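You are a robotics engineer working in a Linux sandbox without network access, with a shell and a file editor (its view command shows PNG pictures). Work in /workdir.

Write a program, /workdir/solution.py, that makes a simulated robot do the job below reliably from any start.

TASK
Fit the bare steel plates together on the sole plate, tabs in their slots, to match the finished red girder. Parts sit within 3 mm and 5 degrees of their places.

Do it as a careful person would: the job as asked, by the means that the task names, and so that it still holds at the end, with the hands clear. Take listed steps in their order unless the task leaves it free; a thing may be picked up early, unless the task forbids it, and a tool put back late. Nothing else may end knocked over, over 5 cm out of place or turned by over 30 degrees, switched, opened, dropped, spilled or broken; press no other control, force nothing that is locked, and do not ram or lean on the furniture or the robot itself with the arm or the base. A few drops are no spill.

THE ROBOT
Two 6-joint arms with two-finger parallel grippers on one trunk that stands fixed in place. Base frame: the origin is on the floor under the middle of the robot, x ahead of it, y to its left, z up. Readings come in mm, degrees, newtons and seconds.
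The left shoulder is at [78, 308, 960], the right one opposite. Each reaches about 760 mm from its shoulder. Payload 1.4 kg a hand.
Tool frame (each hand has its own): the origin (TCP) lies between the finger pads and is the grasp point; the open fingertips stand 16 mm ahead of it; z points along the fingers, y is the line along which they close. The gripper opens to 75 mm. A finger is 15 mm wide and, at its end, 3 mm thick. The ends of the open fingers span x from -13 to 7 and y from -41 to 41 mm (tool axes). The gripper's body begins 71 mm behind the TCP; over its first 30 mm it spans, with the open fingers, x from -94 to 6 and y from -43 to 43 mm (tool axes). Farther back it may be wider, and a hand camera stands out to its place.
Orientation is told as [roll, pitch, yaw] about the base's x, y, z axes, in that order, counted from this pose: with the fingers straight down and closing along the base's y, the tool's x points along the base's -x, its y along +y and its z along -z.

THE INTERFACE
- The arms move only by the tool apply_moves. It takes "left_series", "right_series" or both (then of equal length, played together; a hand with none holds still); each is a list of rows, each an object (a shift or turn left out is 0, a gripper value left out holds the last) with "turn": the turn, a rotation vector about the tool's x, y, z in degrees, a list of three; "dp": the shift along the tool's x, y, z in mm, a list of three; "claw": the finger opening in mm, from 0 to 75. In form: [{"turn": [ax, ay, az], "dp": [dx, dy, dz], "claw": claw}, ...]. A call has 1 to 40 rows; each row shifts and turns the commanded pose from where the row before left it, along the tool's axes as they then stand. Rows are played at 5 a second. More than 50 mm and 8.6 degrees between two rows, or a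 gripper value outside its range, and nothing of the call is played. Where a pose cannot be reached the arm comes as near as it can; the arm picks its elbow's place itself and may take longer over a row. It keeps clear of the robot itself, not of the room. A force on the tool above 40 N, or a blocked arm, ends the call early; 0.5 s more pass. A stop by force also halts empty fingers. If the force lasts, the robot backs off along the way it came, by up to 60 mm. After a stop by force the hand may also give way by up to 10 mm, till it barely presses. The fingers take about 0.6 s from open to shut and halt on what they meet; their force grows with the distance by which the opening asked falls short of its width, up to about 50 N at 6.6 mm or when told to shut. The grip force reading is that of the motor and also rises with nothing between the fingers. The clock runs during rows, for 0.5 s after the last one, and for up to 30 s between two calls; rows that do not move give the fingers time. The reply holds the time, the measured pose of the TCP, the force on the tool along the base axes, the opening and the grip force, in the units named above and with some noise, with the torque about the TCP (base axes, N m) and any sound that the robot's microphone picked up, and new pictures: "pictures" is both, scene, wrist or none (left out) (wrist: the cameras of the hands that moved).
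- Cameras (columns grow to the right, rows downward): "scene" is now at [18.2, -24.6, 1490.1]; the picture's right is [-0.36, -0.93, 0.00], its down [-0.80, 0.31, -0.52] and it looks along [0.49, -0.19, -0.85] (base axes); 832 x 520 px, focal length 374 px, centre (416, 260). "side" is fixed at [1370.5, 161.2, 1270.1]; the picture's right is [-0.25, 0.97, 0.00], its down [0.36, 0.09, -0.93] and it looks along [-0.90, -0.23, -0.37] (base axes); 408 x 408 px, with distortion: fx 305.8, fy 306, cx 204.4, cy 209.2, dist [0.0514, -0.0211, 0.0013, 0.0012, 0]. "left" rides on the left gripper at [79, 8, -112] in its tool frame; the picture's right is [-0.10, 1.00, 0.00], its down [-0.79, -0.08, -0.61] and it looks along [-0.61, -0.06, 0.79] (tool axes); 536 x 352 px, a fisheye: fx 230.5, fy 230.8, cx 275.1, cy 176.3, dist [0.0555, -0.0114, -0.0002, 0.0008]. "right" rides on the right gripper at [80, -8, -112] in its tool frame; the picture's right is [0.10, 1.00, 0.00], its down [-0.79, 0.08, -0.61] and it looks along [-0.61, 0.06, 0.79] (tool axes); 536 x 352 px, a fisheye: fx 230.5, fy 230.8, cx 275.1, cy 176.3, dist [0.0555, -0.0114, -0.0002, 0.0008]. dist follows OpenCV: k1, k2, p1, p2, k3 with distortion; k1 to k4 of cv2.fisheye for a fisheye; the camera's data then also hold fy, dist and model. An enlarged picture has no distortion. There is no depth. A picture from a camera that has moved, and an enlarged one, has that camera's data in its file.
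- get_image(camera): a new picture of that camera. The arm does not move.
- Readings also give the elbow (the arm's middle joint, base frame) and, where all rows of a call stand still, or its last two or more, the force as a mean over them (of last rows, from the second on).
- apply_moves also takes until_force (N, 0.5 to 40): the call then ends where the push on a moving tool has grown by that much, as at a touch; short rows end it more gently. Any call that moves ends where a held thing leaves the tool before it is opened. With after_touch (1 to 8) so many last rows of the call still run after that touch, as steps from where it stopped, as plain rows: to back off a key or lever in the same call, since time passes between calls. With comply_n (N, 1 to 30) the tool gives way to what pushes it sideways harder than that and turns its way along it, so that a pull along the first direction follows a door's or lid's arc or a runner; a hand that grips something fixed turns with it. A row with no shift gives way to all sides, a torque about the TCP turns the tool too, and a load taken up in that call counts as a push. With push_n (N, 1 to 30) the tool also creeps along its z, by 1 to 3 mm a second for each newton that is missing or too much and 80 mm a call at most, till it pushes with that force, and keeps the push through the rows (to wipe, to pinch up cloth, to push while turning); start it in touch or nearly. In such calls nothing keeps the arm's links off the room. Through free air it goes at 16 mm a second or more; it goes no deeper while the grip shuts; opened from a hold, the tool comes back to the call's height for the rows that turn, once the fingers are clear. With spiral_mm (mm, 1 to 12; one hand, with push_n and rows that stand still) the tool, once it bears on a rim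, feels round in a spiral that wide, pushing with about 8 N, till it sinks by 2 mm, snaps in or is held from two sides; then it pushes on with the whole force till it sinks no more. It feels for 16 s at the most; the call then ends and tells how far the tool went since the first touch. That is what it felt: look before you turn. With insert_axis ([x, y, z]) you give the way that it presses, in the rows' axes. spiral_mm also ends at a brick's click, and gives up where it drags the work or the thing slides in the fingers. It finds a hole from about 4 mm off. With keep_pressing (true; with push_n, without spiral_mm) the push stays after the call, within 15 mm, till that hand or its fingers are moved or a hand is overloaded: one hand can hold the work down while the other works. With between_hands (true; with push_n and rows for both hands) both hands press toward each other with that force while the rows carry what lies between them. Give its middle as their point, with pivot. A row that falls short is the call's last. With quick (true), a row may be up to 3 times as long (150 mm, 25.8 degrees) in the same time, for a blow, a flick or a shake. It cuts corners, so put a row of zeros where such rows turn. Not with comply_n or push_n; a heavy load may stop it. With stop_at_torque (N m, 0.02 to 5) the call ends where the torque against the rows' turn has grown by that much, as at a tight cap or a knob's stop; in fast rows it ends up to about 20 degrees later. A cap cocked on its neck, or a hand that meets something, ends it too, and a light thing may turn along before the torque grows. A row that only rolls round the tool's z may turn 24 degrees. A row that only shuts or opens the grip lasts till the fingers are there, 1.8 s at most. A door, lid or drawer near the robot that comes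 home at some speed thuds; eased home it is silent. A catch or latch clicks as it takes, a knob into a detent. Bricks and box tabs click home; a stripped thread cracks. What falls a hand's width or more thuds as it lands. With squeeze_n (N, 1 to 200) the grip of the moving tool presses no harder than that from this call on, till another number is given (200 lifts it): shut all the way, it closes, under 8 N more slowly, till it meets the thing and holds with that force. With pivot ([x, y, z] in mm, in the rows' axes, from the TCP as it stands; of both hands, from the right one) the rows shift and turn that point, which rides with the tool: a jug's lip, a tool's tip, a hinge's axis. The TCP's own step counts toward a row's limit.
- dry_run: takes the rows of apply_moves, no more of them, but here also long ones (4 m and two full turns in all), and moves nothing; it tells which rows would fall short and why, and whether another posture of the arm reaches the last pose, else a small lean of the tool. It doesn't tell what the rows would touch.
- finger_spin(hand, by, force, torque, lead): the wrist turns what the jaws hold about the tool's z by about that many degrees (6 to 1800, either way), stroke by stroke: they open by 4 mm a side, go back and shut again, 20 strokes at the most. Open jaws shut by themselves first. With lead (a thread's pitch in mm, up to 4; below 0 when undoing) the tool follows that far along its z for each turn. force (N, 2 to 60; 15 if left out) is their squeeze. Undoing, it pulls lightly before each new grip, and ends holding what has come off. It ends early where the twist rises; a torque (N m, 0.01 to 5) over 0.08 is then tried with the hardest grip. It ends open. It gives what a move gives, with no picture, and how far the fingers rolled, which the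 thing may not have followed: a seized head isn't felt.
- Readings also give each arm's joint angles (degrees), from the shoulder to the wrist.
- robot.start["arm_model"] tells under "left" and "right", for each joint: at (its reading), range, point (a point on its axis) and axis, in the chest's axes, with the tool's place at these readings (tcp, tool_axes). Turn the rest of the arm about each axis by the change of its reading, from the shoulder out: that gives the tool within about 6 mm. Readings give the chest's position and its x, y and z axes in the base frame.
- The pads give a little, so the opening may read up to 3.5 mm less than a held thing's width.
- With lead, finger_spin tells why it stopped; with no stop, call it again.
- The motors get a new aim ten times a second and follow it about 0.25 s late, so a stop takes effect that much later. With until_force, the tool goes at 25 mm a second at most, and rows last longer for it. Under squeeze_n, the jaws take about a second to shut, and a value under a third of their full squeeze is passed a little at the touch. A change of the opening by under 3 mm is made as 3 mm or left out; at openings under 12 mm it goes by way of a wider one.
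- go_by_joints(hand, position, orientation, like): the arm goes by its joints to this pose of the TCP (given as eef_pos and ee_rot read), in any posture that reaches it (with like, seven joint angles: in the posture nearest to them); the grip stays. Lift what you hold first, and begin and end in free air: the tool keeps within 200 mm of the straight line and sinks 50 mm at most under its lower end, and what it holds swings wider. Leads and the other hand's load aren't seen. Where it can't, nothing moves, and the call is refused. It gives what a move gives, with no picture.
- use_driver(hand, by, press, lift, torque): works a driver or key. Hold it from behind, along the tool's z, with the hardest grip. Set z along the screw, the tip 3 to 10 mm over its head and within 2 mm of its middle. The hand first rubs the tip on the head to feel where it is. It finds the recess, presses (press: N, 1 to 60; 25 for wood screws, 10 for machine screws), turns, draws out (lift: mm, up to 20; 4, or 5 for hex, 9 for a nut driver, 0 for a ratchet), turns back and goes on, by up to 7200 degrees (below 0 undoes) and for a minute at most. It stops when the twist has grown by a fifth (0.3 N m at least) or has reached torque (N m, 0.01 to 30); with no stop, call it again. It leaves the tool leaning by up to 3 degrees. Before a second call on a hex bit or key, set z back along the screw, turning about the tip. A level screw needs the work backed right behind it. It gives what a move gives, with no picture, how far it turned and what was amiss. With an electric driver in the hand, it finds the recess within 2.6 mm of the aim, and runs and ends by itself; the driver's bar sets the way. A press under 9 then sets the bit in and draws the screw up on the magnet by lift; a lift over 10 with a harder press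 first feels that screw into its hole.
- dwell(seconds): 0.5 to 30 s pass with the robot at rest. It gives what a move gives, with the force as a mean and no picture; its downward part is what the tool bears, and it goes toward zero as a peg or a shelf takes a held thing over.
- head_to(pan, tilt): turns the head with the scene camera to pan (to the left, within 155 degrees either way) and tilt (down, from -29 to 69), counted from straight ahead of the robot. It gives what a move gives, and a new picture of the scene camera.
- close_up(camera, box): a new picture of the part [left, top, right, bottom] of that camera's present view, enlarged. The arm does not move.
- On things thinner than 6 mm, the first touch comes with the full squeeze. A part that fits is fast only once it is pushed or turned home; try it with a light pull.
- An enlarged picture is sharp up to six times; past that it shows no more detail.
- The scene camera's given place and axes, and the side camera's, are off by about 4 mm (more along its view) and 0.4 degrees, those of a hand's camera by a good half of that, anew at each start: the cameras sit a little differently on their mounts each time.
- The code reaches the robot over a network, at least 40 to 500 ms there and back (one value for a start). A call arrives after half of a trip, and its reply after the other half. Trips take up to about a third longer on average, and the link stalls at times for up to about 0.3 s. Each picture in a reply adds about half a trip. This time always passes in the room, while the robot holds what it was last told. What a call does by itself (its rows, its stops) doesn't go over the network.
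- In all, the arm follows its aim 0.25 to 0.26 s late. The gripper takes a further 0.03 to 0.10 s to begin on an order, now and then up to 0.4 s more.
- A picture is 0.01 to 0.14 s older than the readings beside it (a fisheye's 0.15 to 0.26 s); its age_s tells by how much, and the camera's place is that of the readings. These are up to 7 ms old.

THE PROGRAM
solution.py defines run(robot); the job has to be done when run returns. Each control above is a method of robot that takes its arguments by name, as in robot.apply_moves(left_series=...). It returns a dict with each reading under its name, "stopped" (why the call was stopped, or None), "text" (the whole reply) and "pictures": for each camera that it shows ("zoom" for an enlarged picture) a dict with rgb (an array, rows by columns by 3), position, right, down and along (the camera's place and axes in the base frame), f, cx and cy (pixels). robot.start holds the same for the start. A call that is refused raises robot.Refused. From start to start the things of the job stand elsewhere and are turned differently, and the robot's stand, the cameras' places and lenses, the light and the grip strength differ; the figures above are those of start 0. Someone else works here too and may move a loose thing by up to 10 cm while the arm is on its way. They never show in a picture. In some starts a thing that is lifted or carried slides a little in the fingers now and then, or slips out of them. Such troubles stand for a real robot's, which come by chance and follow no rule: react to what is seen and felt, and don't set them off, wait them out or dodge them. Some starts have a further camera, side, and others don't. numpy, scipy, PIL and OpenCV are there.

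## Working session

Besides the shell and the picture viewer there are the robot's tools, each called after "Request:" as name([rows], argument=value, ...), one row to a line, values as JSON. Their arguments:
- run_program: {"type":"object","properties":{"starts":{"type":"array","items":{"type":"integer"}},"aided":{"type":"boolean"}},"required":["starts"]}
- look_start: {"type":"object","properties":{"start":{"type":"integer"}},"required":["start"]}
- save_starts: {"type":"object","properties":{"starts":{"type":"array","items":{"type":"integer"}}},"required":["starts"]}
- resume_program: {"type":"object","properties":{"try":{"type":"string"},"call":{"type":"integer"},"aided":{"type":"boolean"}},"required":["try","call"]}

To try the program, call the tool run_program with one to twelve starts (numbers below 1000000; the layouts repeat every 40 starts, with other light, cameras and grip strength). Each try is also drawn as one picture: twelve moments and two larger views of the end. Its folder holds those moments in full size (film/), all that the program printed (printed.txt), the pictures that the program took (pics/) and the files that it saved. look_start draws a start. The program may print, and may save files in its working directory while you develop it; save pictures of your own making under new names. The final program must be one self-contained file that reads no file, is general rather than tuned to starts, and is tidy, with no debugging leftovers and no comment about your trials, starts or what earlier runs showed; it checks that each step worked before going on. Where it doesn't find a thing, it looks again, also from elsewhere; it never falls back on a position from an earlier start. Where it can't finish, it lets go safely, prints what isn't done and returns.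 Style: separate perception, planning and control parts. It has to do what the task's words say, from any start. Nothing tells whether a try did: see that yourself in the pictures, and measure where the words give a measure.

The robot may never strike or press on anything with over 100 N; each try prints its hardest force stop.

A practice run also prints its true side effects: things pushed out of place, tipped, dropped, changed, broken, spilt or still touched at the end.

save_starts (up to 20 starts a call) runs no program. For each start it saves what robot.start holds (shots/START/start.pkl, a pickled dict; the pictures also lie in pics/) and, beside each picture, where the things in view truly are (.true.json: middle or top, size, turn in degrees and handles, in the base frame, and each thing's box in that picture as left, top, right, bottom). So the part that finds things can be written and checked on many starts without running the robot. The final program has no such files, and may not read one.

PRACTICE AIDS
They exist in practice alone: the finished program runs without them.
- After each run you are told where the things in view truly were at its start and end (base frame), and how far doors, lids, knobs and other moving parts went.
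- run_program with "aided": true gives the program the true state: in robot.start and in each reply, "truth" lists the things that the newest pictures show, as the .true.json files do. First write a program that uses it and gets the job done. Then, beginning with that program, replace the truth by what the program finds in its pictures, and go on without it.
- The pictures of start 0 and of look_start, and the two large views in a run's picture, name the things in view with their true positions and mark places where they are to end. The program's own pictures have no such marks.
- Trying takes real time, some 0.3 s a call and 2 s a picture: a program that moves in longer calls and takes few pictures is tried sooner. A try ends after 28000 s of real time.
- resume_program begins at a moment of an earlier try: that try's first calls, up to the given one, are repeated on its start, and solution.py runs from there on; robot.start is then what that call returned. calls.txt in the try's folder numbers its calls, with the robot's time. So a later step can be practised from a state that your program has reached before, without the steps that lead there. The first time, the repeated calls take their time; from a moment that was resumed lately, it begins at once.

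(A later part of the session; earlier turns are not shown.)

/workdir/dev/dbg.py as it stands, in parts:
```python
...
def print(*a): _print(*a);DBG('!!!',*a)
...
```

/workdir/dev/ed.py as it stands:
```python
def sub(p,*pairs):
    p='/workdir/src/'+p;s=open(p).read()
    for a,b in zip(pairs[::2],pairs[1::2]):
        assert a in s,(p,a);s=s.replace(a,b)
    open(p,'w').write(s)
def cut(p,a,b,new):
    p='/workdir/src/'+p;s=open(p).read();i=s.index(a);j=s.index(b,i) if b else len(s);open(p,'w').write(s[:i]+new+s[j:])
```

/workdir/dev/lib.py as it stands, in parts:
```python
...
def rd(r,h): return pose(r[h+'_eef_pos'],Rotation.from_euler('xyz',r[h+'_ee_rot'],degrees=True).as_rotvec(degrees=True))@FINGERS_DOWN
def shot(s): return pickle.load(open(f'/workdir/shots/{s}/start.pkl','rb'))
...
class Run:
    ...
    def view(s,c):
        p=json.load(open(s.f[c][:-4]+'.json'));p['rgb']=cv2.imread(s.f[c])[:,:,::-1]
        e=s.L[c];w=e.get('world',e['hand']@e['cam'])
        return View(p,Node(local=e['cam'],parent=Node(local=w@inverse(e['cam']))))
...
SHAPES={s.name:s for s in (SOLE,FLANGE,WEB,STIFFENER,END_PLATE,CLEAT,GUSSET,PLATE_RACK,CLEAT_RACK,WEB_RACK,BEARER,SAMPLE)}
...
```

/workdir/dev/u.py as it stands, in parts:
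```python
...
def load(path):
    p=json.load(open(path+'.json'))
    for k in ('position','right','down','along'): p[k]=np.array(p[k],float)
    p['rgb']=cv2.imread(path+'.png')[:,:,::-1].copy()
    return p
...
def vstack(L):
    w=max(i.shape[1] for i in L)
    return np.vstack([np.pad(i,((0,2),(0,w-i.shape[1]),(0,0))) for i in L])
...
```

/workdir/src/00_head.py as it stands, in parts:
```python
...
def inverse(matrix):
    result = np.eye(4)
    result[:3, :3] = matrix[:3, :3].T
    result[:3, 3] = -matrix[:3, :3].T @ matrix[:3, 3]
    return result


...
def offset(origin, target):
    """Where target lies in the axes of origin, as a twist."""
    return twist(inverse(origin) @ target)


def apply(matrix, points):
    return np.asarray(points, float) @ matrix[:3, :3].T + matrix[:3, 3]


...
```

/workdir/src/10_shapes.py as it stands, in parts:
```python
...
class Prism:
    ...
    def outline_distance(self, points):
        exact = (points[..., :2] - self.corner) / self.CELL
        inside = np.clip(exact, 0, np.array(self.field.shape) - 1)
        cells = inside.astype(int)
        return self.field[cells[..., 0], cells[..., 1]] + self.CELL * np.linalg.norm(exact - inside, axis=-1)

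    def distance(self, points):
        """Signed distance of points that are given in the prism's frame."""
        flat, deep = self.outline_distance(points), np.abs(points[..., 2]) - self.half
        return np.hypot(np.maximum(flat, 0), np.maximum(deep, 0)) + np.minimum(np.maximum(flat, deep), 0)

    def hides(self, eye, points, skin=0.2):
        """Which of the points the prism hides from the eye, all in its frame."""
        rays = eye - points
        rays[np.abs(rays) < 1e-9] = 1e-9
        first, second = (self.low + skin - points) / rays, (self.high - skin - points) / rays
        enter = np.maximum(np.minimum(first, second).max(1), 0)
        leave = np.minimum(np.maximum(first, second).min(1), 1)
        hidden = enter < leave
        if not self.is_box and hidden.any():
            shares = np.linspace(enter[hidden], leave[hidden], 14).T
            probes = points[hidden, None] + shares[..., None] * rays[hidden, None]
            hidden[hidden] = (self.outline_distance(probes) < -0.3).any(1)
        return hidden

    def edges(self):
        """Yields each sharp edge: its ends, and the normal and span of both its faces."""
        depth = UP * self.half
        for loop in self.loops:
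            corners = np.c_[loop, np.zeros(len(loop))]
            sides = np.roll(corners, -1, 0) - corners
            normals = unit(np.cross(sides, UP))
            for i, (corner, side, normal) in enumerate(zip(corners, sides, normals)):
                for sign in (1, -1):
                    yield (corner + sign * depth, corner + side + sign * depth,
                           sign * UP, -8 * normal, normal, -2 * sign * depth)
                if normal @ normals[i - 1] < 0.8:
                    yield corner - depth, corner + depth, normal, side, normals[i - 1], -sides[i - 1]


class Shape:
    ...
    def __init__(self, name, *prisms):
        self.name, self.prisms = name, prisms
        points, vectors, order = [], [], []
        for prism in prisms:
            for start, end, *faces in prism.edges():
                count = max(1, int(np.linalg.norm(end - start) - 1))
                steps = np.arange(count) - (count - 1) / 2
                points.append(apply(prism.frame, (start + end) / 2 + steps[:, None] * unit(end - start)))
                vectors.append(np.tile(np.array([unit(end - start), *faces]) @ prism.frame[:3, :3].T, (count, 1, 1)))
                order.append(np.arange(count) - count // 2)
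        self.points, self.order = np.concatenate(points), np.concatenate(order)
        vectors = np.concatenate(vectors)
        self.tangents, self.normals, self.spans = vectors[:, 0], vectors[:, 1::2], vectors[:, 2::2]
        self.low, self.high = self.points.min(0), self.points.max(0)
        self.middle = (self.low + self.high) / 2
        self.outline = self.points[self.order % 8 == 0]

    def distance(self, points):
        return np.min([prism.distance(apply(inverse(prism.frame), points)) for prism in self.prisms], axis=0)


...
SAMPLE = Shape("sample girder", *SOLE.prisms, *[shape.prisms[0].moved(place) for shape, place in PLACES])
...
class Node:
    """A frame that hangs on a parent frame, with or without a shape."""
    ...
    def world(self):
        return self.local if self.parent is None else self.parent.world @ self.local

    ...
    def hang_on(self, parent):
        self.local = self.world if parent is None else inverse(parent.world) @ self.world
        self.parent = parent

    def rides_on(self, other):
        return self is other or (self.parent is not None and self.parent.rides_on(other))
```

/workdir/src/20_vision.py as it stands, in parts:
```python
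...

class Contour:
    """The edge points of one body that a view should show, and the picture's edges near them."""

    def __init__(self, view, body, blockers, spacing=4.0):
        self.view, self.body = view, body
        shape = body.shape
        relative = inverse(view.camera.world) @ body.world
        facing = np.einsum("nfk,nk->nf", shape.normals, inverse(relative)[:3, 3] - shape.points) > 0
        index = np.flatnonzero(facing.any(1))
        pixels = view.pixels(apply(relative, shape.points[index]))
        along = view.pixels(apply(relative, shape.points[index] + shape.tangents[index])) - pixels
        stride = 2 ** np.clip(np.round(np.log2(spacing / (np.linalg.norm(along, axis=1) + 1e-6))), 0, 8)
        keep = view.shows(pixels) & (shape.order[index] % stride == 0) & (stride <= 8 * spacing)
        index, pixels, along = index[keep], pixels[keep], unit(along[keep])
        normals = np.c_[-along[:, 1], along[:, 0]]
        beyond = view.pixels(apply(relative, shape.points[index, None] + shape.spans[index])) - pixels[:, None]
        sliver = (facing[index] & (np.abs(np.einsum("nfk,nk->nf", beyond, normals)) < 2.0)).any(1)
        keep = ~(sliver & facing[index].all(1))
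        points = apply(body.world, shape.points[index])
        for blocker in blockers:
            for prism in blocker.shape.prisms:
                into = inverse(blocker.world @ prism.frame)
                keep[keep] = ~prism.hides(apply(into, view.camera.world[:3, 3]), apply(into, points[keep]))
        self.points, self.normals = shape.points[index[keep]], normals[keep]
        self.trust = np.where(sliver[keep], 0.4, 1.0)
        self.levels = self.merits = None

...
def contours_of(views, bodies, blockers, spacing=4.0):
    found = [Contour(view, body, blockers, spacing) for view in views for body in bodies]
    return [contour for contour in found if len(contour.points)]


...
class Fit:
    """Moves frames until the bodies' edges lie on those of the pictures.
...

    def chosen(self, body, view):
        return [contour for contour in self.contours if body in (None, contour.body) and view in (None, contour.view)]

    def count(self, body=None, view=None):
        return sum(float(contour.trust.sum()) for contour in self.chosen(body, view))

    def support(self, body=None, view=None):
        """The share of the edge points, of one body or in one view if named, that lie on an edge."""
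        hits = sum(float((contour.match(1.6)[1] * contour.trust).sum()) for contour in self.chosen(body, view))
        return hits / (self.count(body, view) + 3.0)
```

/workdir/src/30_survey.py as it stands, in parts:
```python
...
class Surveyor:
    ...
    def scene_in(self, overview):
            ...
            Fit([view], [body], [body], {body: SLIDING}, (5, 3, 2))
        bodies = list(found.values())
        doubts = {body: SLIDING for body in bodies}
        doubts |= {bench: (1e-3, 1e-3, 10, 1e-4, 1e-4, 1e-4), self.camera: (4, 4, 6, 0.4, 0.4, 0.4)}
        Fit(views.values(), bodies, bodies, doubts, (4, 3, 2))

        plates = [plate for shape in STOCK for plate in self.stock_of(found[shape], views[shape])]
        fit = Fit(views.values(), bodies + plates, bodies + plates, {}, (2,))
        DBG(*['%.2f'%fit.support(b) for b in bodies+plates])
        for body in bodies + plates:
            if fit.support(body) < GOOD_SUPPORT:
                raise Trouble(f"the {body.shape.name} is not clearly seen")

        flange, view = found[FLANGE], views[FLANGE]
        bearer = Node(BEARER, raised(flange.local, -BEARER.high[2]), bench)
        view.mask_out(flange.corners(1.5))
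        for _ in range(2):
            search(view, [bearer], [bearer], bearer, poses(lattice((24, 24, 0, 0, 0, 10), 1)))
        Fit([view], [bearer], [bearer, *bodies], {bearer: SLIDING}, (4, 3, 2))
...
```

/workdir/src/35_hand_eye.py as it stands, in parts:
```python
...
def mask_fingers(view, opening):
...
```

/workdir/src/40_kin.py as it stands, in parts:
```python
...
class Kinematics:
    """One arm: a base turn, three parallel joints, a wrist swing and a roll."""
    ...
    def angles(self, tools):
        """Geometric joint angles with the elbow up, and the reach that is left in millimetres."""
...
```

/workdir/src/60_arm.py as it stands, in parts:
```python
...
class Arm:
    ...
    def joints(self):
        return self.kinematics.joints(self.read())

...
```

View /workdir/v/a.png

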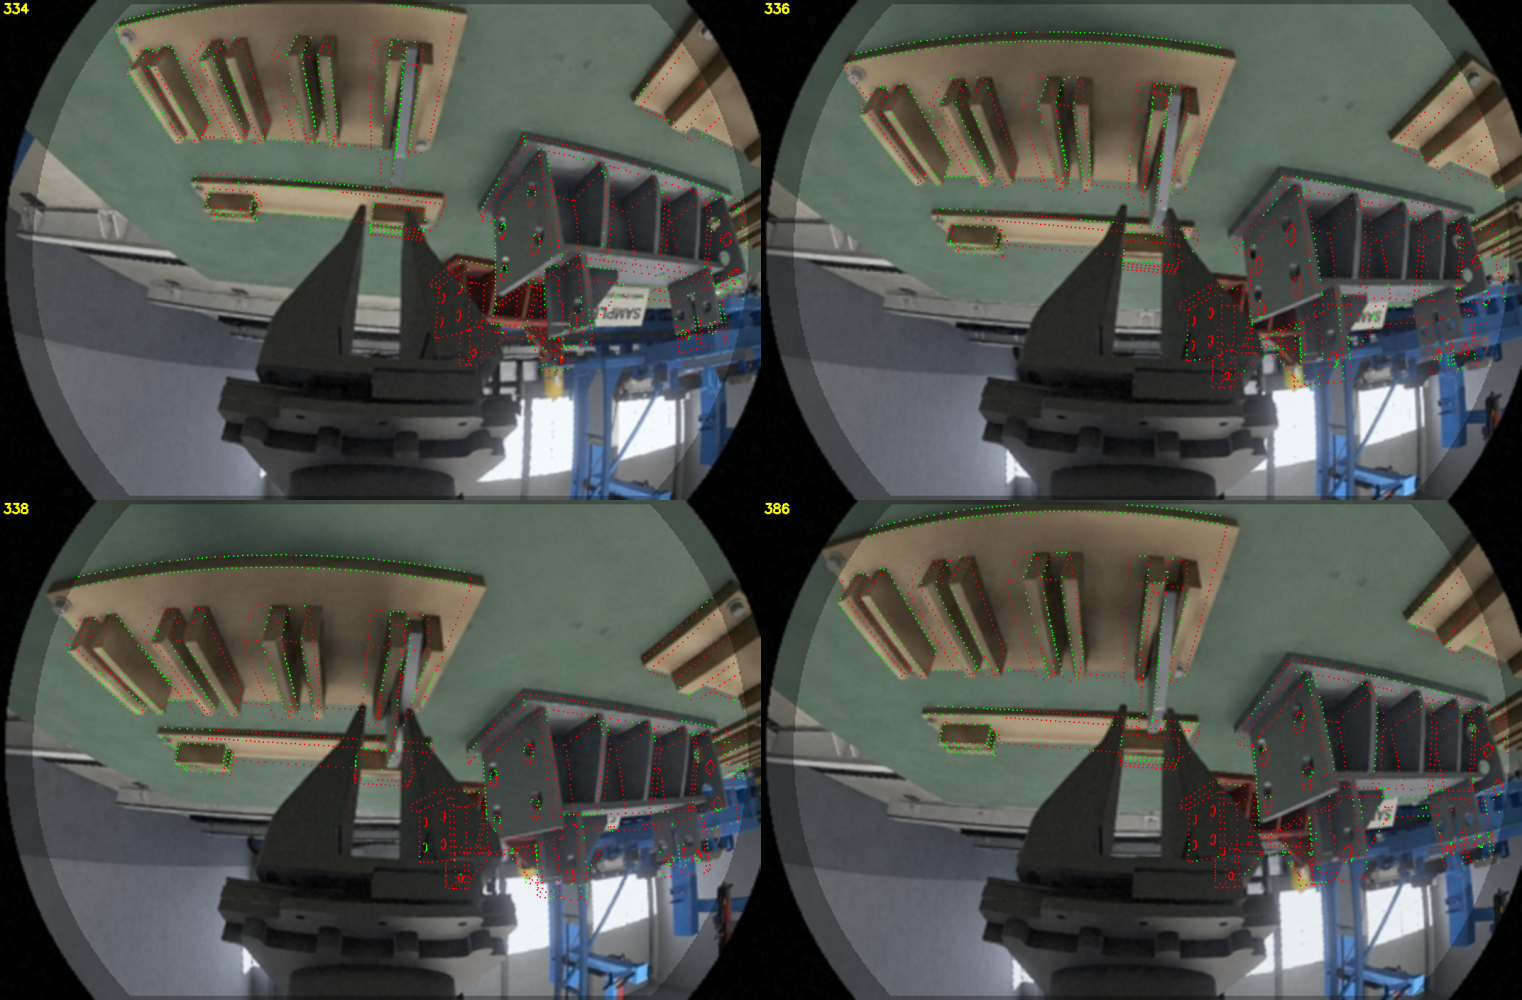

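```bash
cd /workdir/dev; cat > q.py <<'E'
from lib import *
A=[]
for st in (41,42,43,44,45,46,47,49,52,76):
    R=Run(16,st)
    for h in ('right',):
        K=Kinematics(shot(st%40),h);X=[];Y=[];M=[];prev=None
        for c,e in sorted(R.L.items()):
            if e['tag']=='move' and e['hand']==h:
                q=K.joints(rd(e['reply'],h));cmd=K.joints(e['cmd'])
                if prev is not None and K.angles(e['cmd'])[1]>25 and e['reply'][h+'_width']>15 and e['reply'][h+'_width']<30 and np.abs(cmd-prev).max()>.2: X.append(e['heading']);Y.append(cmd-e['give']-q);M.append(cmd-prev)
                prev=cmd
        X,Y,M=map(np.array,(X,Y,M));A.append((X,Y,M))
        b=np.array([np.median((Y[:,j]*X[:,j])[abs(X[:,j])>.9]) for j in range(6)])
        print(st,len(X),b,'mad',np.median(abs(Y-X*b),0)*1.5,'mean',np.median(Y-X*b,0))
X,Y,M=[np.vstack(a) for a in zip(*A)]
for lo,hi in ((0.1,.4),(.4,.7),(.7,1.2),(1.2,3),(3,8),(8,200)):
    print(lo,hi,np.array([np.percentile((Y[:,j]*np.sign(M[:,j]))[(abs(M[:,j])>lo)&(abs(M[:,j])<hi)],(16,50,84)) for j in range(4)]).round(2).tolist())
E
python3 q.py
```

```text
41 21 [0.07 0.41 0.16 0.26 0.09 0.12] mad [0.1  0.28 0.27 0.37 0.13 0.17] mean [ 0.02  0.17 -0.11 -0.21 -0.02  0.05]
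42 36 [0.05 0.36 0.16 0.08 0.14 0.13] mad [0.11 0.31 0.34 0.31 0.26 0.15] mean [ 0.07  0.07 -0.11  0.06  0.17 -0.  ]
43 28 [0.26 0.28 0.4  0.22 0.11 0.18] mad [0.17 0.24 0.36 0.49 0.13 0.4 ] mean [ 0.06 -0.06  0.18 -0.23  0.    0.23]
44 21 [-0.02  0.4   0.12  0.24  0.16  0.1 ] mad [0.12 0.27 0.26 0.25 0.11 0.19] mean [ 0.03  0.09 -0.   -0.11 -0.01  0.09]
45 40 [0.1  0.4  0.21 0.31 0.28 0.22] mad [0.29 0.29 0.2  0.25 0.21 0.25] mean [ 0.19  0.01 -0.09 -0.04  0.08  0.17]
46 37 [0.26 0.17 0.51 0.21 0.19 0.25] mad [0.15 0.36 0.39 0.37 0.15 0.17] mean [ 0.   -0.24  0.21 -0.23 -0.04  0.03]
47 52 [0.15 0.21 0.14 0.06 0.21 0.1 ] mad [0.19 0.15 0.62 0.51 0.18 0.12] mean [ 0.09  0.07 -0.41  0.34  0.02 -0.03]
49 21 [0.07 0.35 0.1  0.17 0.19 0.18] mad [0.12 0.32 0.36 0.27 0.19 0.13] mean [ 0.05  0.05 -0.01  0.04 -0.05  0.06]
52 18 [0.13 0.38 0.03 0.15 0.08 0.  ] mad [0.17 0.24 0.57 0.54 0.19 0.14] mean [-0.05 -0.16  0.2  -0.08 -0.04 -0.  ]
76 12 [0.2  0.19 0.13 0.08 0.18 0.2 ] mad [0.08 0.31 0.35 0.34 0.16 0.11] mean [-0.01 -0.04  0.15 -0.18  0.   -0.02]
0.1 0.4 [[-0.07, 0.03, 0.25], [-0.07, 0.35, 1.3], [-0.07, 0.15, 0.48], [0.07, 0.47, 0.81]]
0.4 0.7 [[0.05, 0.18, 0.33], [-0.08, 0.27, 0.58], [-0.01, 0.28, 0.55], [-0.3, 0.18, 0.59]]
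0.7 1.2 [[0.01, 0.2, 0.3], [0.15, 0.35, 0.71], [-0.34, 0.05, 0.37], [-0.15, 0.13, 0.39]]
1.2 3 [[-0.05, 0.1, 0.2], [0.01, 0.32, 0.68], [-0.2, 0.21, 0.55], [-0.5, 0.05, 0.39]]
3 8 [[0.07, 0.07, 0.07], [0.12, 0.31, 0.57], [-0.38, 0.33, 0.9], [-0.11, 0.22, 0.58]]
8 200 [[-0.07, 0.14, 0.31], [-0.02, 0.24, 0.63], [-0.1, 0.22, 0.59], [-0.29, 0.12, 0.6]]
```

```bash
cd /workdir/dev; cp -r ../src ../src_016; cat > e.py <<'E'
from ed import *
cut('10_shapes.py','    def hides(self','    def edges(self','')
sub('10_shapes.py','''        self.outline = self.points[self.order % 8 == 0]
''','''        self.outline = self.points[self.order % 8 == 0]
        self.frames = np.array([prism.frame for prism in prisms])
''')
sub('20_vision.py','''class Contour:''','''class Blockers:
    """The solids of some bodies, which may hide points from a camera."""

    SKIN = 0.2

    def __init__(self, bodies):
        solid = [body for body in bodies if body.shape.prisms]
        self.prisms = [prism for body in solid for prism in body.shape.prisms]
        self.into = np.linalg.inv(np.concatenate([np.zeros((0, 4, 4))] + [body.world @ body.shape.frames for body in solid]))
        self.low = np.reshape([prism.low + self.SKIN for prism in self.prisms], (-1, 3, 1))
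        self.high = np.reshape([prism.high - self.SKIN for prism in self.prisms], (-1, 3, 1))

    def hide(self, eye, points):
        starts = self.into[:, :3, :3] @ points.T + self.into[:, :3, 3:]
        rays = self.into[:, :3, :3] @ (eye - points).T + 1e-9
        first, second = (self.low - starts) / rays, (self.high - starts) / rays
        enter = np.maximum(np.minimum(first, second).max(1), 0)
        leave = np.minimum(np.maximum(first, second).min(1), 1)
        hidden = np.zeros(len(points), bool)
        for i in np.flatnonzero((enter < leave).any(1)):
            crossing = (enter[i] < leave[i]) & ~hidden
            if not self.prisms[i].is_box:
                shares = np.linspace(enter[i, crossing], leave[i, crossing], 14)[..., None]
                probes = starts[i].T[crossing] + shares * rays[i].T[crossing]
                crossing[crossing] = (self.prisms[i].outline_distance(probes) < -0.3).any(0)
            hidden |= crossing
        return hidden


class Contour:''',
'''        points = apply(body.world, shape.points[index])
        for blocker in blockers:
            for prism in blocker.shape.prisms:
                into = inverse(blocker.world @ prism.frame)
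                keep[keep] = ~prism.hides(apply(into, view.camera.world[:3, 3]), apply(into, points[keep]))
''','''        keep[keep] = ~blockers.hide(view.camera.world[:3, 3], apply(body.world, shape.points[index[keep]]))
''',
'''    found = [Contour(view, body, blockers, spacing)''','''    blockers = Blockers(blockers)
    found = [Contour(view, body, blockers, spacing)''',
'''        return [contour for contour in self.contours if body in (None, contour.body) and view in (None, contour.view)]''',
'''        return [contour for contour in self.contours
                if (bodies is None or contour.body in bodies) and view in (None, contour.view)]''',
'def chosen(self, body, view)','def chosen(self, bodies, view)','self, body=None, view=None','self, bodies=None, view=None',
'self.chosen(body, view)','self.chosen(bodies, view)','self.count(body, view)','self.count(bodies, view)','of one body or in','of some bodies or in')
sub('30_survey.py','fit.support(b)','fit.support([b])','fit.support(body)','fit.support([body])')
E
python3 e.py; cat > q.py <<'E'
from lib import *
data=pickle.load(open('cal.pkl','rb'))
def setup(R,e):
    v=R.view(e['c']);mask_fingers(v,e['w']);hand=v.camera.parent
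    B=[Node(SHAPES[n],w) for n,w in R.L[e['c']]['bodies']]
    for b in B[6:]:
        held=(e['w']<7 or 52<e['w']<53.5 or 57<e['w']<59) and b.shape.name.startswith(e['name']) and b.shape.distance(apply(inverse(b.world)@hand.local,[(0,0,10)]))[0]<4
        b.hang_on(hand if held else min([x for x in B[:6] if x.shape is not SAMPLE],key=lambda x:x.shape.distance(apply(inverse(x.world),[b.world[:3,3]]))[0]))
    sup=min(B[:6],key=lambda x:x.shape.distance(apply(inverse(x.world)@hand.local,[(0,0,16)]))[0]) if e['name'] else None
    return v,hand,B,sup
if __name__=='__main__':
  for st,P in data.items():
    R=Run(16,st)
    for h in P:
        S=[];t=time.time()
        for e in P[h][::5]:
            v,hand,B,sup=setup(R,e);still=[b for b in B if not b.rides_on(hand)]
            if sup is None: continue
            rel=inverse(sup.world)@hand.local;s0=sup.local
            F=Fit([v],still,B,{hand:(3,3,3,.6,.6,.6),sup:(1.5,1.5,.5,1e-3,1e-3,.4)},(6,4,3,2))
            S.append((F.support(),F.support([b for b in B if b.rides_on(sup)]),F.support([b for b in still if not b.rides_on(sup)]),F.count(),np.linalg.norm(offset(rel,inverse(sup.world)@hand.local)[:3]),np.linalg.norm(offset(s0,sup.local)[:3])))
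        S=np.array(S);print(st,h[0],len(S),'%.2fs'%((time.time()-t)/len(S)),*[np.percentile(S[:,i],(0,50,100)).round(2) for i in range(6)])
E
python3 q.py | sed -E 's/ +/ /g'; cp q.py lq.py
```

```text
41 l 16 0.17s [0.46 0.65 0.74] [0.52 0.62 0.78] [0.44 0.67 0.76] [ 512. 1292. 1698.2] [0.05 0.36 6.03] [0.17 0.57 2.59]
41 r 8 0.16s [0.69 0.77 0.82] [0.6 0.74 0.84] [0.73 0.77 0.82] [ 727.4 1234.8 1868.2] [0.15 0.2 0.78] [0.38 0.54 0.93]
42 l 7 0.17s [0.61 0.67 0.73] [0.6 0.68 0.78] [0.63 0.65 0.69] [ 866. 997.2 1368.8] [0.05 0.32 1.32] [0.4 0.48 1.02]
42 r 20 0.17s [0.55 0.65 0.75] [0.53 0.65 0.76] [0.58 0.65 0.75] [ 660.4 1045.7 1846.6] [0.07 0.47 1.95] [0.31 0.59 1.44]
43 l 8 0.18s [0.64 0.68 0.76] [0.63 0.7 0.82] [0.61 0.68 0.74] [ 640.6 1184.2 1248.6] [0.09 0.42 1.01] [0.13 0.34 1.71]
43 r 20 0.17s [0.51 0.63 0.74] [0.5 0.63 0.81] [0.53 0.65 0.72] [ 578.2 1013.8 1866.2] [0.09 0.34 0.73] [0.19 0.54 1.7 ]
44 l 12 0.18s [0.63 0.68 0.77] [0.6 0.68 0.79] [0.63 0.7 0.76] [ 683.8 1330.4 1579.2] [0.05 0.29 1.21] [0.14 0.41 1.64]
44 r 14 0.16s [0.45 0.65 0.77] [0.54 0.61 0.82] [0.32 0.68 0.74] [ 485.6 961.8 1688.8] [0.1 0.53 2.71] [0.28 0.66 1.75]
45 l 13 0.21s [0.64 0.69 0.77] [0.62 0.74 0.82] [0.65 0.7 0.74] [1061. 1480.6 1810.6] [0.03 0.29 1.32] [0.18 0.36 0.71]
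45 r 17 0.17s [0.58 0.68 0.77] [0.51 0.68 0.81] [0.59 0.68 0.75] [ 497.2 890.8 1905.6] [0.07 0.44 3.81] [0.1 0.53 1.47]
46 l 9 0.16s [0.54 0.64 0.67] [0.53 0.65 0.73] [0.5 0.61 0.68] [ 863.2 1142.4 1504.8] [0.04 0.51 1.5 ] [0.24 0.45 2.08]
46 r 22 0.16s [0.69 0.76 0.87] [0.63 0.7 0.93] [0.64 0.78 0.86] [ 336.8 1091.5 1710.4] [0.04 0.2 3.23] [0.21 0.71 2.05]
47 l 11 0.19s [0.66 0.71 0.81] [0.63 0.72 0.81] [0.69 0.75 0.8 ] [1048. 1279. 1678.] [0.04 0.14 0.65] [0.14 0.58 1.28]
47 r 21 0.22s [0.36 0.71 0.82] [0.46 0.67 0.94] [0.27 0.77 0.82] [ 733. 1072.2 1765.4] [0.13 0.36 3.8 ] [0.26 0.76 3.23]
49 l 19 0.18s [0.34 0.64 0.71] [0.38 0.59 0.8 ] [0.31 0.65 0.72] [ 472. 1367.4 1704.4] [0. 0.76 3.38] [0.21 0.63 4.1 ]
49 r 14 0.22s [0.58 0.67 0.75] [0.54 0.67 0.79] [0.56 0.67 0.74] [ 530.4 980.2 1870. ] [0.19 0.61 2.47] [0.2 0.54 2.33]Traceback (most recent call last):
  File "/workdir/dev/q.py", line 22, in <module>
    S=np.array(S);print(st,h[0],len(S),'%.2fs'%((time.time()-t)/len(S)),*[np.percentile(S[:,i],(0,50,100)).round(2) for i in range(6)])
                                                ~~~~~~~~~~~~~~~^~~~~~~
ZeroDivisionError: float division by zero
```

```bash
cd /workdir; wc -l src/*.py dev/*.py dev/*.sh; cat src/00_head.py src/10_shapes.py
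```

```text
   108 src/00_head.py
   210 src/10_shapes.py
   245 src/20_vision.py
    16 src/25_scene.py
   199 src/30_survey.py
    69 src/35_hand_eye.py
   110 src/40_kin.py
   276 src/50_plan.py
   178 src/55_site.py
   146 src/60_arm.py
   336 src/70_work.py
   112 src/80_job.py
    41 dev/base0.py
    87 dev/base1.py
    44 dev/base2.py
    47 dev/calq.py
    58 dev/dbg.py
    51 dev/e.py
    19 dev/e1.py
    31 dev/e2.py
    28 dev/e3.py
     3 dev/e34.py
    18 dev/e4.py
    15 dev/e5.py
    30 dev/e6.py
    19 dev/e7.py
    19 dev/e8.py
     7 dev/ed.py
    16 dev/f1.py
    11 dev/f2.py
    26 dev/f3.py
    13 dev/f4.py
    26 dev/f5.py
    18 dev/f6.py
    31 dev/f7.py
    22 dev/f8.py
    15 dev/f9.py
    13 dev/g1.py
    11 dev/g2.py
    16 dev/k1.py
    13 dev/k2.py
     7 dev/k3.py
    60 dev/lib.py
    22 dev/lq.py
    12 dev/m1.py
    27 dev/m2.py
     3 dev/ov.py
    45 dev/p1.py
    14 dev/p2.py
    22 dev/q.py
    12 dev/s1.py
    16 dev/sh.py
    17 dev/sm.py
    14 dev/t1.py
    19 dev/t2.py
    19 dev/tab.py
    29 dev/u.py
     8 dev/v1.py
    15 dev/v2.py
    20 dev/v3.py
    12 dev/v4.py
     8 dev/v5.py
     8 dev/x1.py
     3 dev/lg.sh
     4 dev/mk.sh
  3169 total
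"""Builds a tab-and-slot girder from loose steel plates with two soft arms.

Perception fits the edges of plate models to the pictures of the head and hand
cameras, planning chooses arms, grasps and paths, and control servoes each
plate into its slots and checks the result.
"""
import copy
import functools
import itertools

import cv2
import numpy as np
from scipy import ndimage
from scipy.optimize import linear_sum_assignment
from scipy.spatial.transform import Rotation

# ---------------------------------------------------------------------------
# Geometry (millimetres and degrees; poses are 4 x 4 matrices)
# ---------------------------------------------------------------------------

UP = np.array([0.0, 0.0, 1.0])
FINGERS_DOWN = np.diag([-1.0, 1.0, -1.0, 1.0])


def unit(vector):
    return vector / np.maximum(np.linalg.norm(vector, axis=-1, keepdims=True), 1e-12)


def pose(position=(0, 0, 0), turn=(0, 0, 0)):
    """The pose with this position and rotation vector."""
    matrix = np.eye(4)
    matrix[:3, :3] = cv2.Rodrigues(np.radians(np.asarray(turn, float)))[0]
    matrix[:3, 3] = position
    return matrix


def poses(twists):
    """The poses for many rows of a position and a rotation vector."""
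    matrices = np.tile(np.eye(4), (len(twists), 1, 1))
    matrices[:, :3, :3] = Rotation.from_rotvec(twists[:, 3:], degrees=True).as_matrix()
    matrices[:, :3, 3] = twists[:, :3]
    return matrices


def lattice(spans, steps):
    """All the rows whose entries run from minus their span to plus it, in these steps."""
    counts = np.floor(np.divide(spans, steps) + 1e-6).astype(int)
    return (np.indices(2 * counts + 1).reshape(len(counts), -1).T - counts) * np.asarray(steps, float)


def level_pose(x, y, z, yaw=0.0):
    return pose((x, y, z), (0, 0, yaw))


def inverse(matrix):
    result = np.eye(4)
    result[:3, :3] = matrix[:3, :3].T
    result[:3, 3] = -matrix[:3, :3].T @ matrix[:3, 3]
    return result


def twist(matrix):
    """Position and rotation vector of a pose, as six numbers."""
    return np.r_[matrix[:3, 3], Rotation.from_matrix(matrix[:3, :3]).as_rotvec(degrees=True)]


def offset(origin, target):
    """Where target lies in the axes of origin, as a twist."""
    return twist(inverse(origin) @ target)


def apply(matrix, points):
    return np.asarray(points, float) @ matrix[:3, :3].T + matrix[:3, 3]


def yaw_of(matrix):
    return float(np.degrees(np.arctan2(matrix[1, 0], matrix[0, 0])))


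def tilt_of(matrix):
    return float(np.degrees(np.arccos(np.clip(matrix[2, 2], -1, 1))))


def raised(matrix, height):
    return pose(UP * height) @ matrix


def between(start, end, share):
    """The pose that lies this share of the straight way from start to end."""
    result = start @ pose(turn=offset(start, end)[3:] * share)
    result[:3, 3] += (end[:3, 3] - start[:3, 3]) * share
    return result


def wrapped(angle, period=360.0):
    return (angle + period / 2) % period - period / 2


def level_hull(points):
    """The points that span the hull of them all as seen from above, counter-clockwise."""
    return points[cv2.convexHull(points[:, :2].astype(np.float32), returnPoints=False)[:, 0]]


def evenly_along(line, count):
    lengths = np.r_[0, np.cumsum(np.linalg.norm(np.diff(line, axis=0), axis=1))]
    return np.array([np.interp(np.linspace(0, lengths[-1], count), lengths, column) for column in line.T]).T


# ---------------------------------------------------------------------------
# Models of the plates and their racks
# ---------------------------------------------------------------------------

GAUGE = 6.0
SLOT = 7.0
CHAMFER = 2.0
TAB_CHAMFER = 1.5
RAIL_HEIGHT = 20.0
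UPRIGHT = pose(turn=(90, 0, 0))


class Prism:
    """A counter-clockwise outline with holes, extruded along its frame's z."""

    CELL = 0.5
    RIM = 30.0

    def __init__(self, outline, holes, thickness, frame):
        self.loops = [np.array(outline, float)] + [np.array(hole, float)[::-1] for hole in holes]
        self.frame, self.half = frame, thickness / 2
        self.low = np.r_[self.loops[0].min(0), -self.half]
        self.high = np.r_[self.loops[0].max(0), self.half]
        self.is_box = len(outline) == 4 and not holes
        self.corner = self.low[:2] - self.RIM
        size = np.ceil((self.high[:2] + self.RIM - self.corner) / self.CELL).astype(int)
        across, along = np.meshgrid(*[self.corner[i] + (np.arange(size[i]) + 0.5) * self.CELL for i in (0, 1)],
                                    indexing="ij")
        solid = np.zeros(size, bool)
        for loop in self.loops:
            for a, b in zip(loop, np.roll(loop, -1, 0)):
                if a[1] != b[1]:
                    crossing = a[0] + (along - a[1]) * (b[0] - a[0]) / (b[1] - a[1])
                    solid ^= ((a[1] > along) != (b[1] > along)) & (across < crossing)
        self.field = self.CELL * np.where(solid, 0.5 - ndimage.distance_transform_edt(solid),
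                                          ndimage.distance_transform_edt(~solid) - 0.5)

    def moved(self, place):
        twin = copy.copy(self)
        twin.frame = place @ self.frame
        return twin

    def outline_distance(self, points):
        exact = (points[..., :2] - self.corner) / self.CELL
        inside = np.clip(exact, 0, np.array(self.field.shape) - 1)
        cells = inside.astype(int)
        return self.field[cells[..., 0], cells[..., 1]] + self.CELL * np.linalg.norm(exact - inside, axis=-1)

    def distance(self, points):
        """Signed distance of points that are given in the prism's frame."""
        flat, deep = self.outline_distance(points), np.abs(points[..., 2]) - self.half
        return np.hypot(np.maximum(flat, 0), np.maximum(deep, 0)) + np.minimum(np.maximum(flat, deep), 0)

    def edges(self):
        """Yields each sharp edge: its ends, and the normal and span of both its faces."""
        depth = UP * self.half
        for loop in self.loops:
            corners = np.c_[loop, np.zeros(len(loop))]
            sides = np.roll(corners, -1, 0) - corners
            normals = unit(np.cross(sides, UP))
            for i, (corner, side, normal) in enumerate(zip(corners, sides, normals)):
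                for sign in (1, -1):
                    yield (corner + sign * depth, corner + side + sign * depth,
                           sign * UP, -8 * normal, normal, -2 * sign * depth)
                if normal @ normals[i - 1] < 0.8:
                    yield corner - depth, corner + depth, normal, side, normals[i - 1], -sides[i - 1]


class Shape:
    """A rigid set of prisms, with points a millimetre apart along their edges."""

    def __init__(self, name, *prisms):
        self.name, self.prisms = name, prisms
        points, vectors, order = [], [], []
        for prism in prisms:
            for start, end, *faces in prism.edges():
                count = max(1, int(np.linalg.norm(end - start) - 1))
                steps = np.arange(count) - (count - 1) / 2
                points.append(apply(prism.frame, (start + end) / 2 + steps[:, None] * unit(end - start)))
                vectors.append(np.tile(np.array([unit(end - start), *faces]) @ prism.frame[:3, :3].T, (count, 1, 1)))
                order.append(np.arange(count) - count // 2)
        self.points, self.order = np.concatenate(points), np.concatenate(order)
        vectors = np.concatenate(vectors)
        self.tangents, self.normals, self.spans = vectors[:, 0], vectors[:, 1::2], vectors[:, 2::2]
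        self.low, self.high = self.points.min(0), self.points.max(0)
        self.middle = (self.low + self.high) / 2
        self.outline = self.points[self.order % 8 == 0]
        self.frames = np.array([prism.frame for prism in prisms])

    def distance(self, points):
        return np.min([prism.distance(apply(inverse(prism.frame), points)) for prism in self.prisms], axis=0)


class Wire:
    """Bare lines that a camera sees from either side, to be fitted like a shape's edges."""

    prisms = ()

    def __init__(self, lines):
        pieces = [np.linspace(start, end, int(np.linalg.norm(end - start)) + 2)
                  for line in lines for start, end in zip(line, line[1:])]
        self.points = np.vstack([piece[1:-1] for piece in pieces])
        self.tangents = unit(np.vstack([piece[2:] - piece[1:-1] for piece in pieces]))
        self.order = np.arange(len(self.points))
        self.normals = np.tile([UP, -UP], (len(self.points), 1, 1))
        self.spans = 50 * (self.normals + 1)


def rectangle(x, y, length, width):
    return [(x + i * length / 2, y + j * width / 2) for i, j in ((-1, -1), (1, -1), (1, 1), (-1, 1))]


def circle(x, y, diameter):
    angles = np.radians(np.arange(0, 360, 22.5))
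    return list(zip(x + diameter / 2 * np.cos(angles), y + diameter / 2 * np.sin(angles)))


def tab(x, width, root, tip):
    """Corners of a chamfered tab, in counter-clockwise order."""
    way = np.sign(root - tip)
    flank = [(width / 2, root), (width / 2, tip + way * TAB_CHAMFER), (width / 2 - TAB_CHAMFER, tip)]
    return [(x - way * a, b) for a, b in flank] + [(x + way * a, b) for a, b in flank[::-1]]


def notch(x, mouth, end):
    """Corners of an open slot with a chamfered mouth, in counter-clockwise order."""
    way = np.sign(end - mouth)
    flank = [(SLOT / 2 + CHAMFER, mouth), (SLOT / 2, mouth + way * CHAMFER), (SLOT / 2, end)]
    return [(x - way * a, b) for a, b in flank] + [(x + way * a, b) for a, b in flank[::-1]]


def block(x, y, z, length, width, height, holes=()):
    return Prism(rectangle(0, 0, length, width), holes, height, pose((x, y, z + height / 2)))


def upright_plate(name, outline, holes=()):
    return Shape(name, Prism(outline, holes, GAUGE, UPRIGHT))


def rack(name, length, width, rail_places, rail_length):
    rails = [block(x, y + side * 8, 8, rail_length, 8, RAIL_HEIGHT) for x, y in rail_places for side in (-1, 1)]
    return Shape(name, block(0, 0, 0, length, width, 8), *rails)


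def fingertips(opening):
    """The outline of both fingertips in the tool frame, as the hand's camera sees it."""
    rim = np.array([(6, 15, -30), (6, 11.5, -22), (6, 7.5, -12), (6, 5.9, -2), (6, 3, 14), (6, 0, 14),
                    (-4.7, 0, 14), (-14.5, 0.3, 6), (-22, 0.5, -2), (-42, 1.4, -30)]) + (0, opening / 2, 0)
    return Wire([rim, rim * (1, -1, 1)])


SOLE = Shape("sole plate", block(0, 0, 0, 260, 110, 10,
                                 [rectangle(x, 0, 25, SLOT) for x in (-85, 85)]
                                 + [rectangle(x, y, SLOT, 21) for x in (-114, 114) for y in (-28, 28)]))
FLANGE = Shape("flange plate", block(0, 0, 0, 219, 58, GAUGE,
                                     [rectangle(x, 0, 19, SLOT) for x in (-30, 30)]
                                     + [rectangle(x, y, SLOT, 13) for x in (-80, 80) for y in (-16, 16)]))
WEB = upright_plate("web", [(-110, 9), *tab(-85, 24, 9, 0), *tab(85, 24, 9, 0), (110, 9), (110, 73),
                            *notch(60, 73, 40.3), *tab(30, 18, 73, 78.4), *notch(0, 73, 40.3),
                            *tab(-30, 18, 73, 78.4), *notch(-60, 73, 40.3), (-110, 73)])
STIFFENER = upright_plate("stiffener", [(-50, 0), *notch(0, 0, 33), (50, 0), (50, 14),
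                                        (28, 63.4), (-28, 63.4), (-50, 14)])
END_PLATE = upright_plate("end plate", [(-50, 9), *tab(-28, 20, 9, 0), *tab(28, 20, 9, 0), (50, 9), (50, 91),
                                        (-50, 91)], [circle(x, z, 14) for x in (-30, 30) for z in (30.7, 69)])
CLEAT = upright_plate("cleat", [(-28, 5.4), *tab(-16, 12, 5.4, 0), *tab(16, 12, 5.4, 0), (28, 5.4), (28, 57.4),
                                *notch(0, 57.4, 24.5), (-28, 57.4)], [circle(x, 41.4, 11) for x in (-17, 17)])
GUSSET = upright_plate("gusset", [(-35, 0), *notch(20, 0, 21), (36, 0), (36, 46), (7, 46), (-35, 7.5)])

PLATE_RACK = rack("plate rack", 124, 250, [(0, y) for y in range(-100, 101, 50)], 90)
CLEAT_RACK = rack("cleat rack", 110, 200, [(0, y) for y in range(-75, 76, 50)], 70)
WEB_RACK = rack("web rack", 250, 56, [(-85, 0), (85, 0)], 50)
BEARER = Shape("bearer", block(0, 0, 0, 180, 76, 8), *[block(x, 0, 8, 15, 72, 14) for x in (-55, 55)])

NEWTONS = {WEB: 6.4, STIFFENER: 2.3, END_PLATE: 3.7, FLANGE: 5.6, CLEAT: 1.2, GUSSET: 1.1, SOLE: 21.3}
PLACES = ([(WEB, level_pose(0, 0, 1))]
          + [(STIFFENER, level_pose(x, 0, 10, 90)) for x in (0, -60, 60)]
          + [(FLANGE, level_pose(0, 0, 74))]
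          + [(END_PLATE, level_pose(x, 0, 1, 90)) for x in (-114, 114)]
          + [(CLEAT, level_pose(80, 0, 74.6, 90)), (GUSSET, level_pose(60, 0, 80))]
          + [(CLEAT, level_pose(-80, 0, 74.6, 90)), (GUSSET, level_pose(-60, 0, 80, 180))])
SAMPLE = Shape("sample girder", *SOLE.prisms, *[shape.prisms[0].moved(place) for shape, place in PLACES])
STOCK = {PLATE_RACK: ([level_pose(0, y, 8) for y in range(-100, 101, 50)], [STIFFENER] * 3 + [END_PLATE] * 2),
         CLEAT_RACK: ([level_pose(0, y, 8) for y in range(-75, 76, 50)], [CLEAT, GUSSET] * 2),
         WEB_RACK: ([level_pose(0, 0, 8)], [WEB])}


class Node:
    """A frame that hangs on a parent frame, with or without a shape."""

    def __init__(self, shape=None, local=None, parent=None):
        self.shape, self.parent = shape, parent
        self.local = np.eye(4) if local is None else local

    @property
    def world(self):
        return self.local if self.parent is None else self.parent.world @ self.local

    def corners(self, margin, headroom=0.0):
        """The corners of a box around the shape, in the world."""
        low, high = self.shape.low - margin, self.shape.high + margin + UP * headroom
        return apply(self.world, list(itertools.product(*zip(low, high))))

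    def hang_on(self, parent):
        self.local = self.world if parent is None else inverse(parent.world) @ self.world
        self.parent = parent

    def rides_on(self, other):
        return self is other or (self.parent is not None and self.parent.rides_on(other))
```

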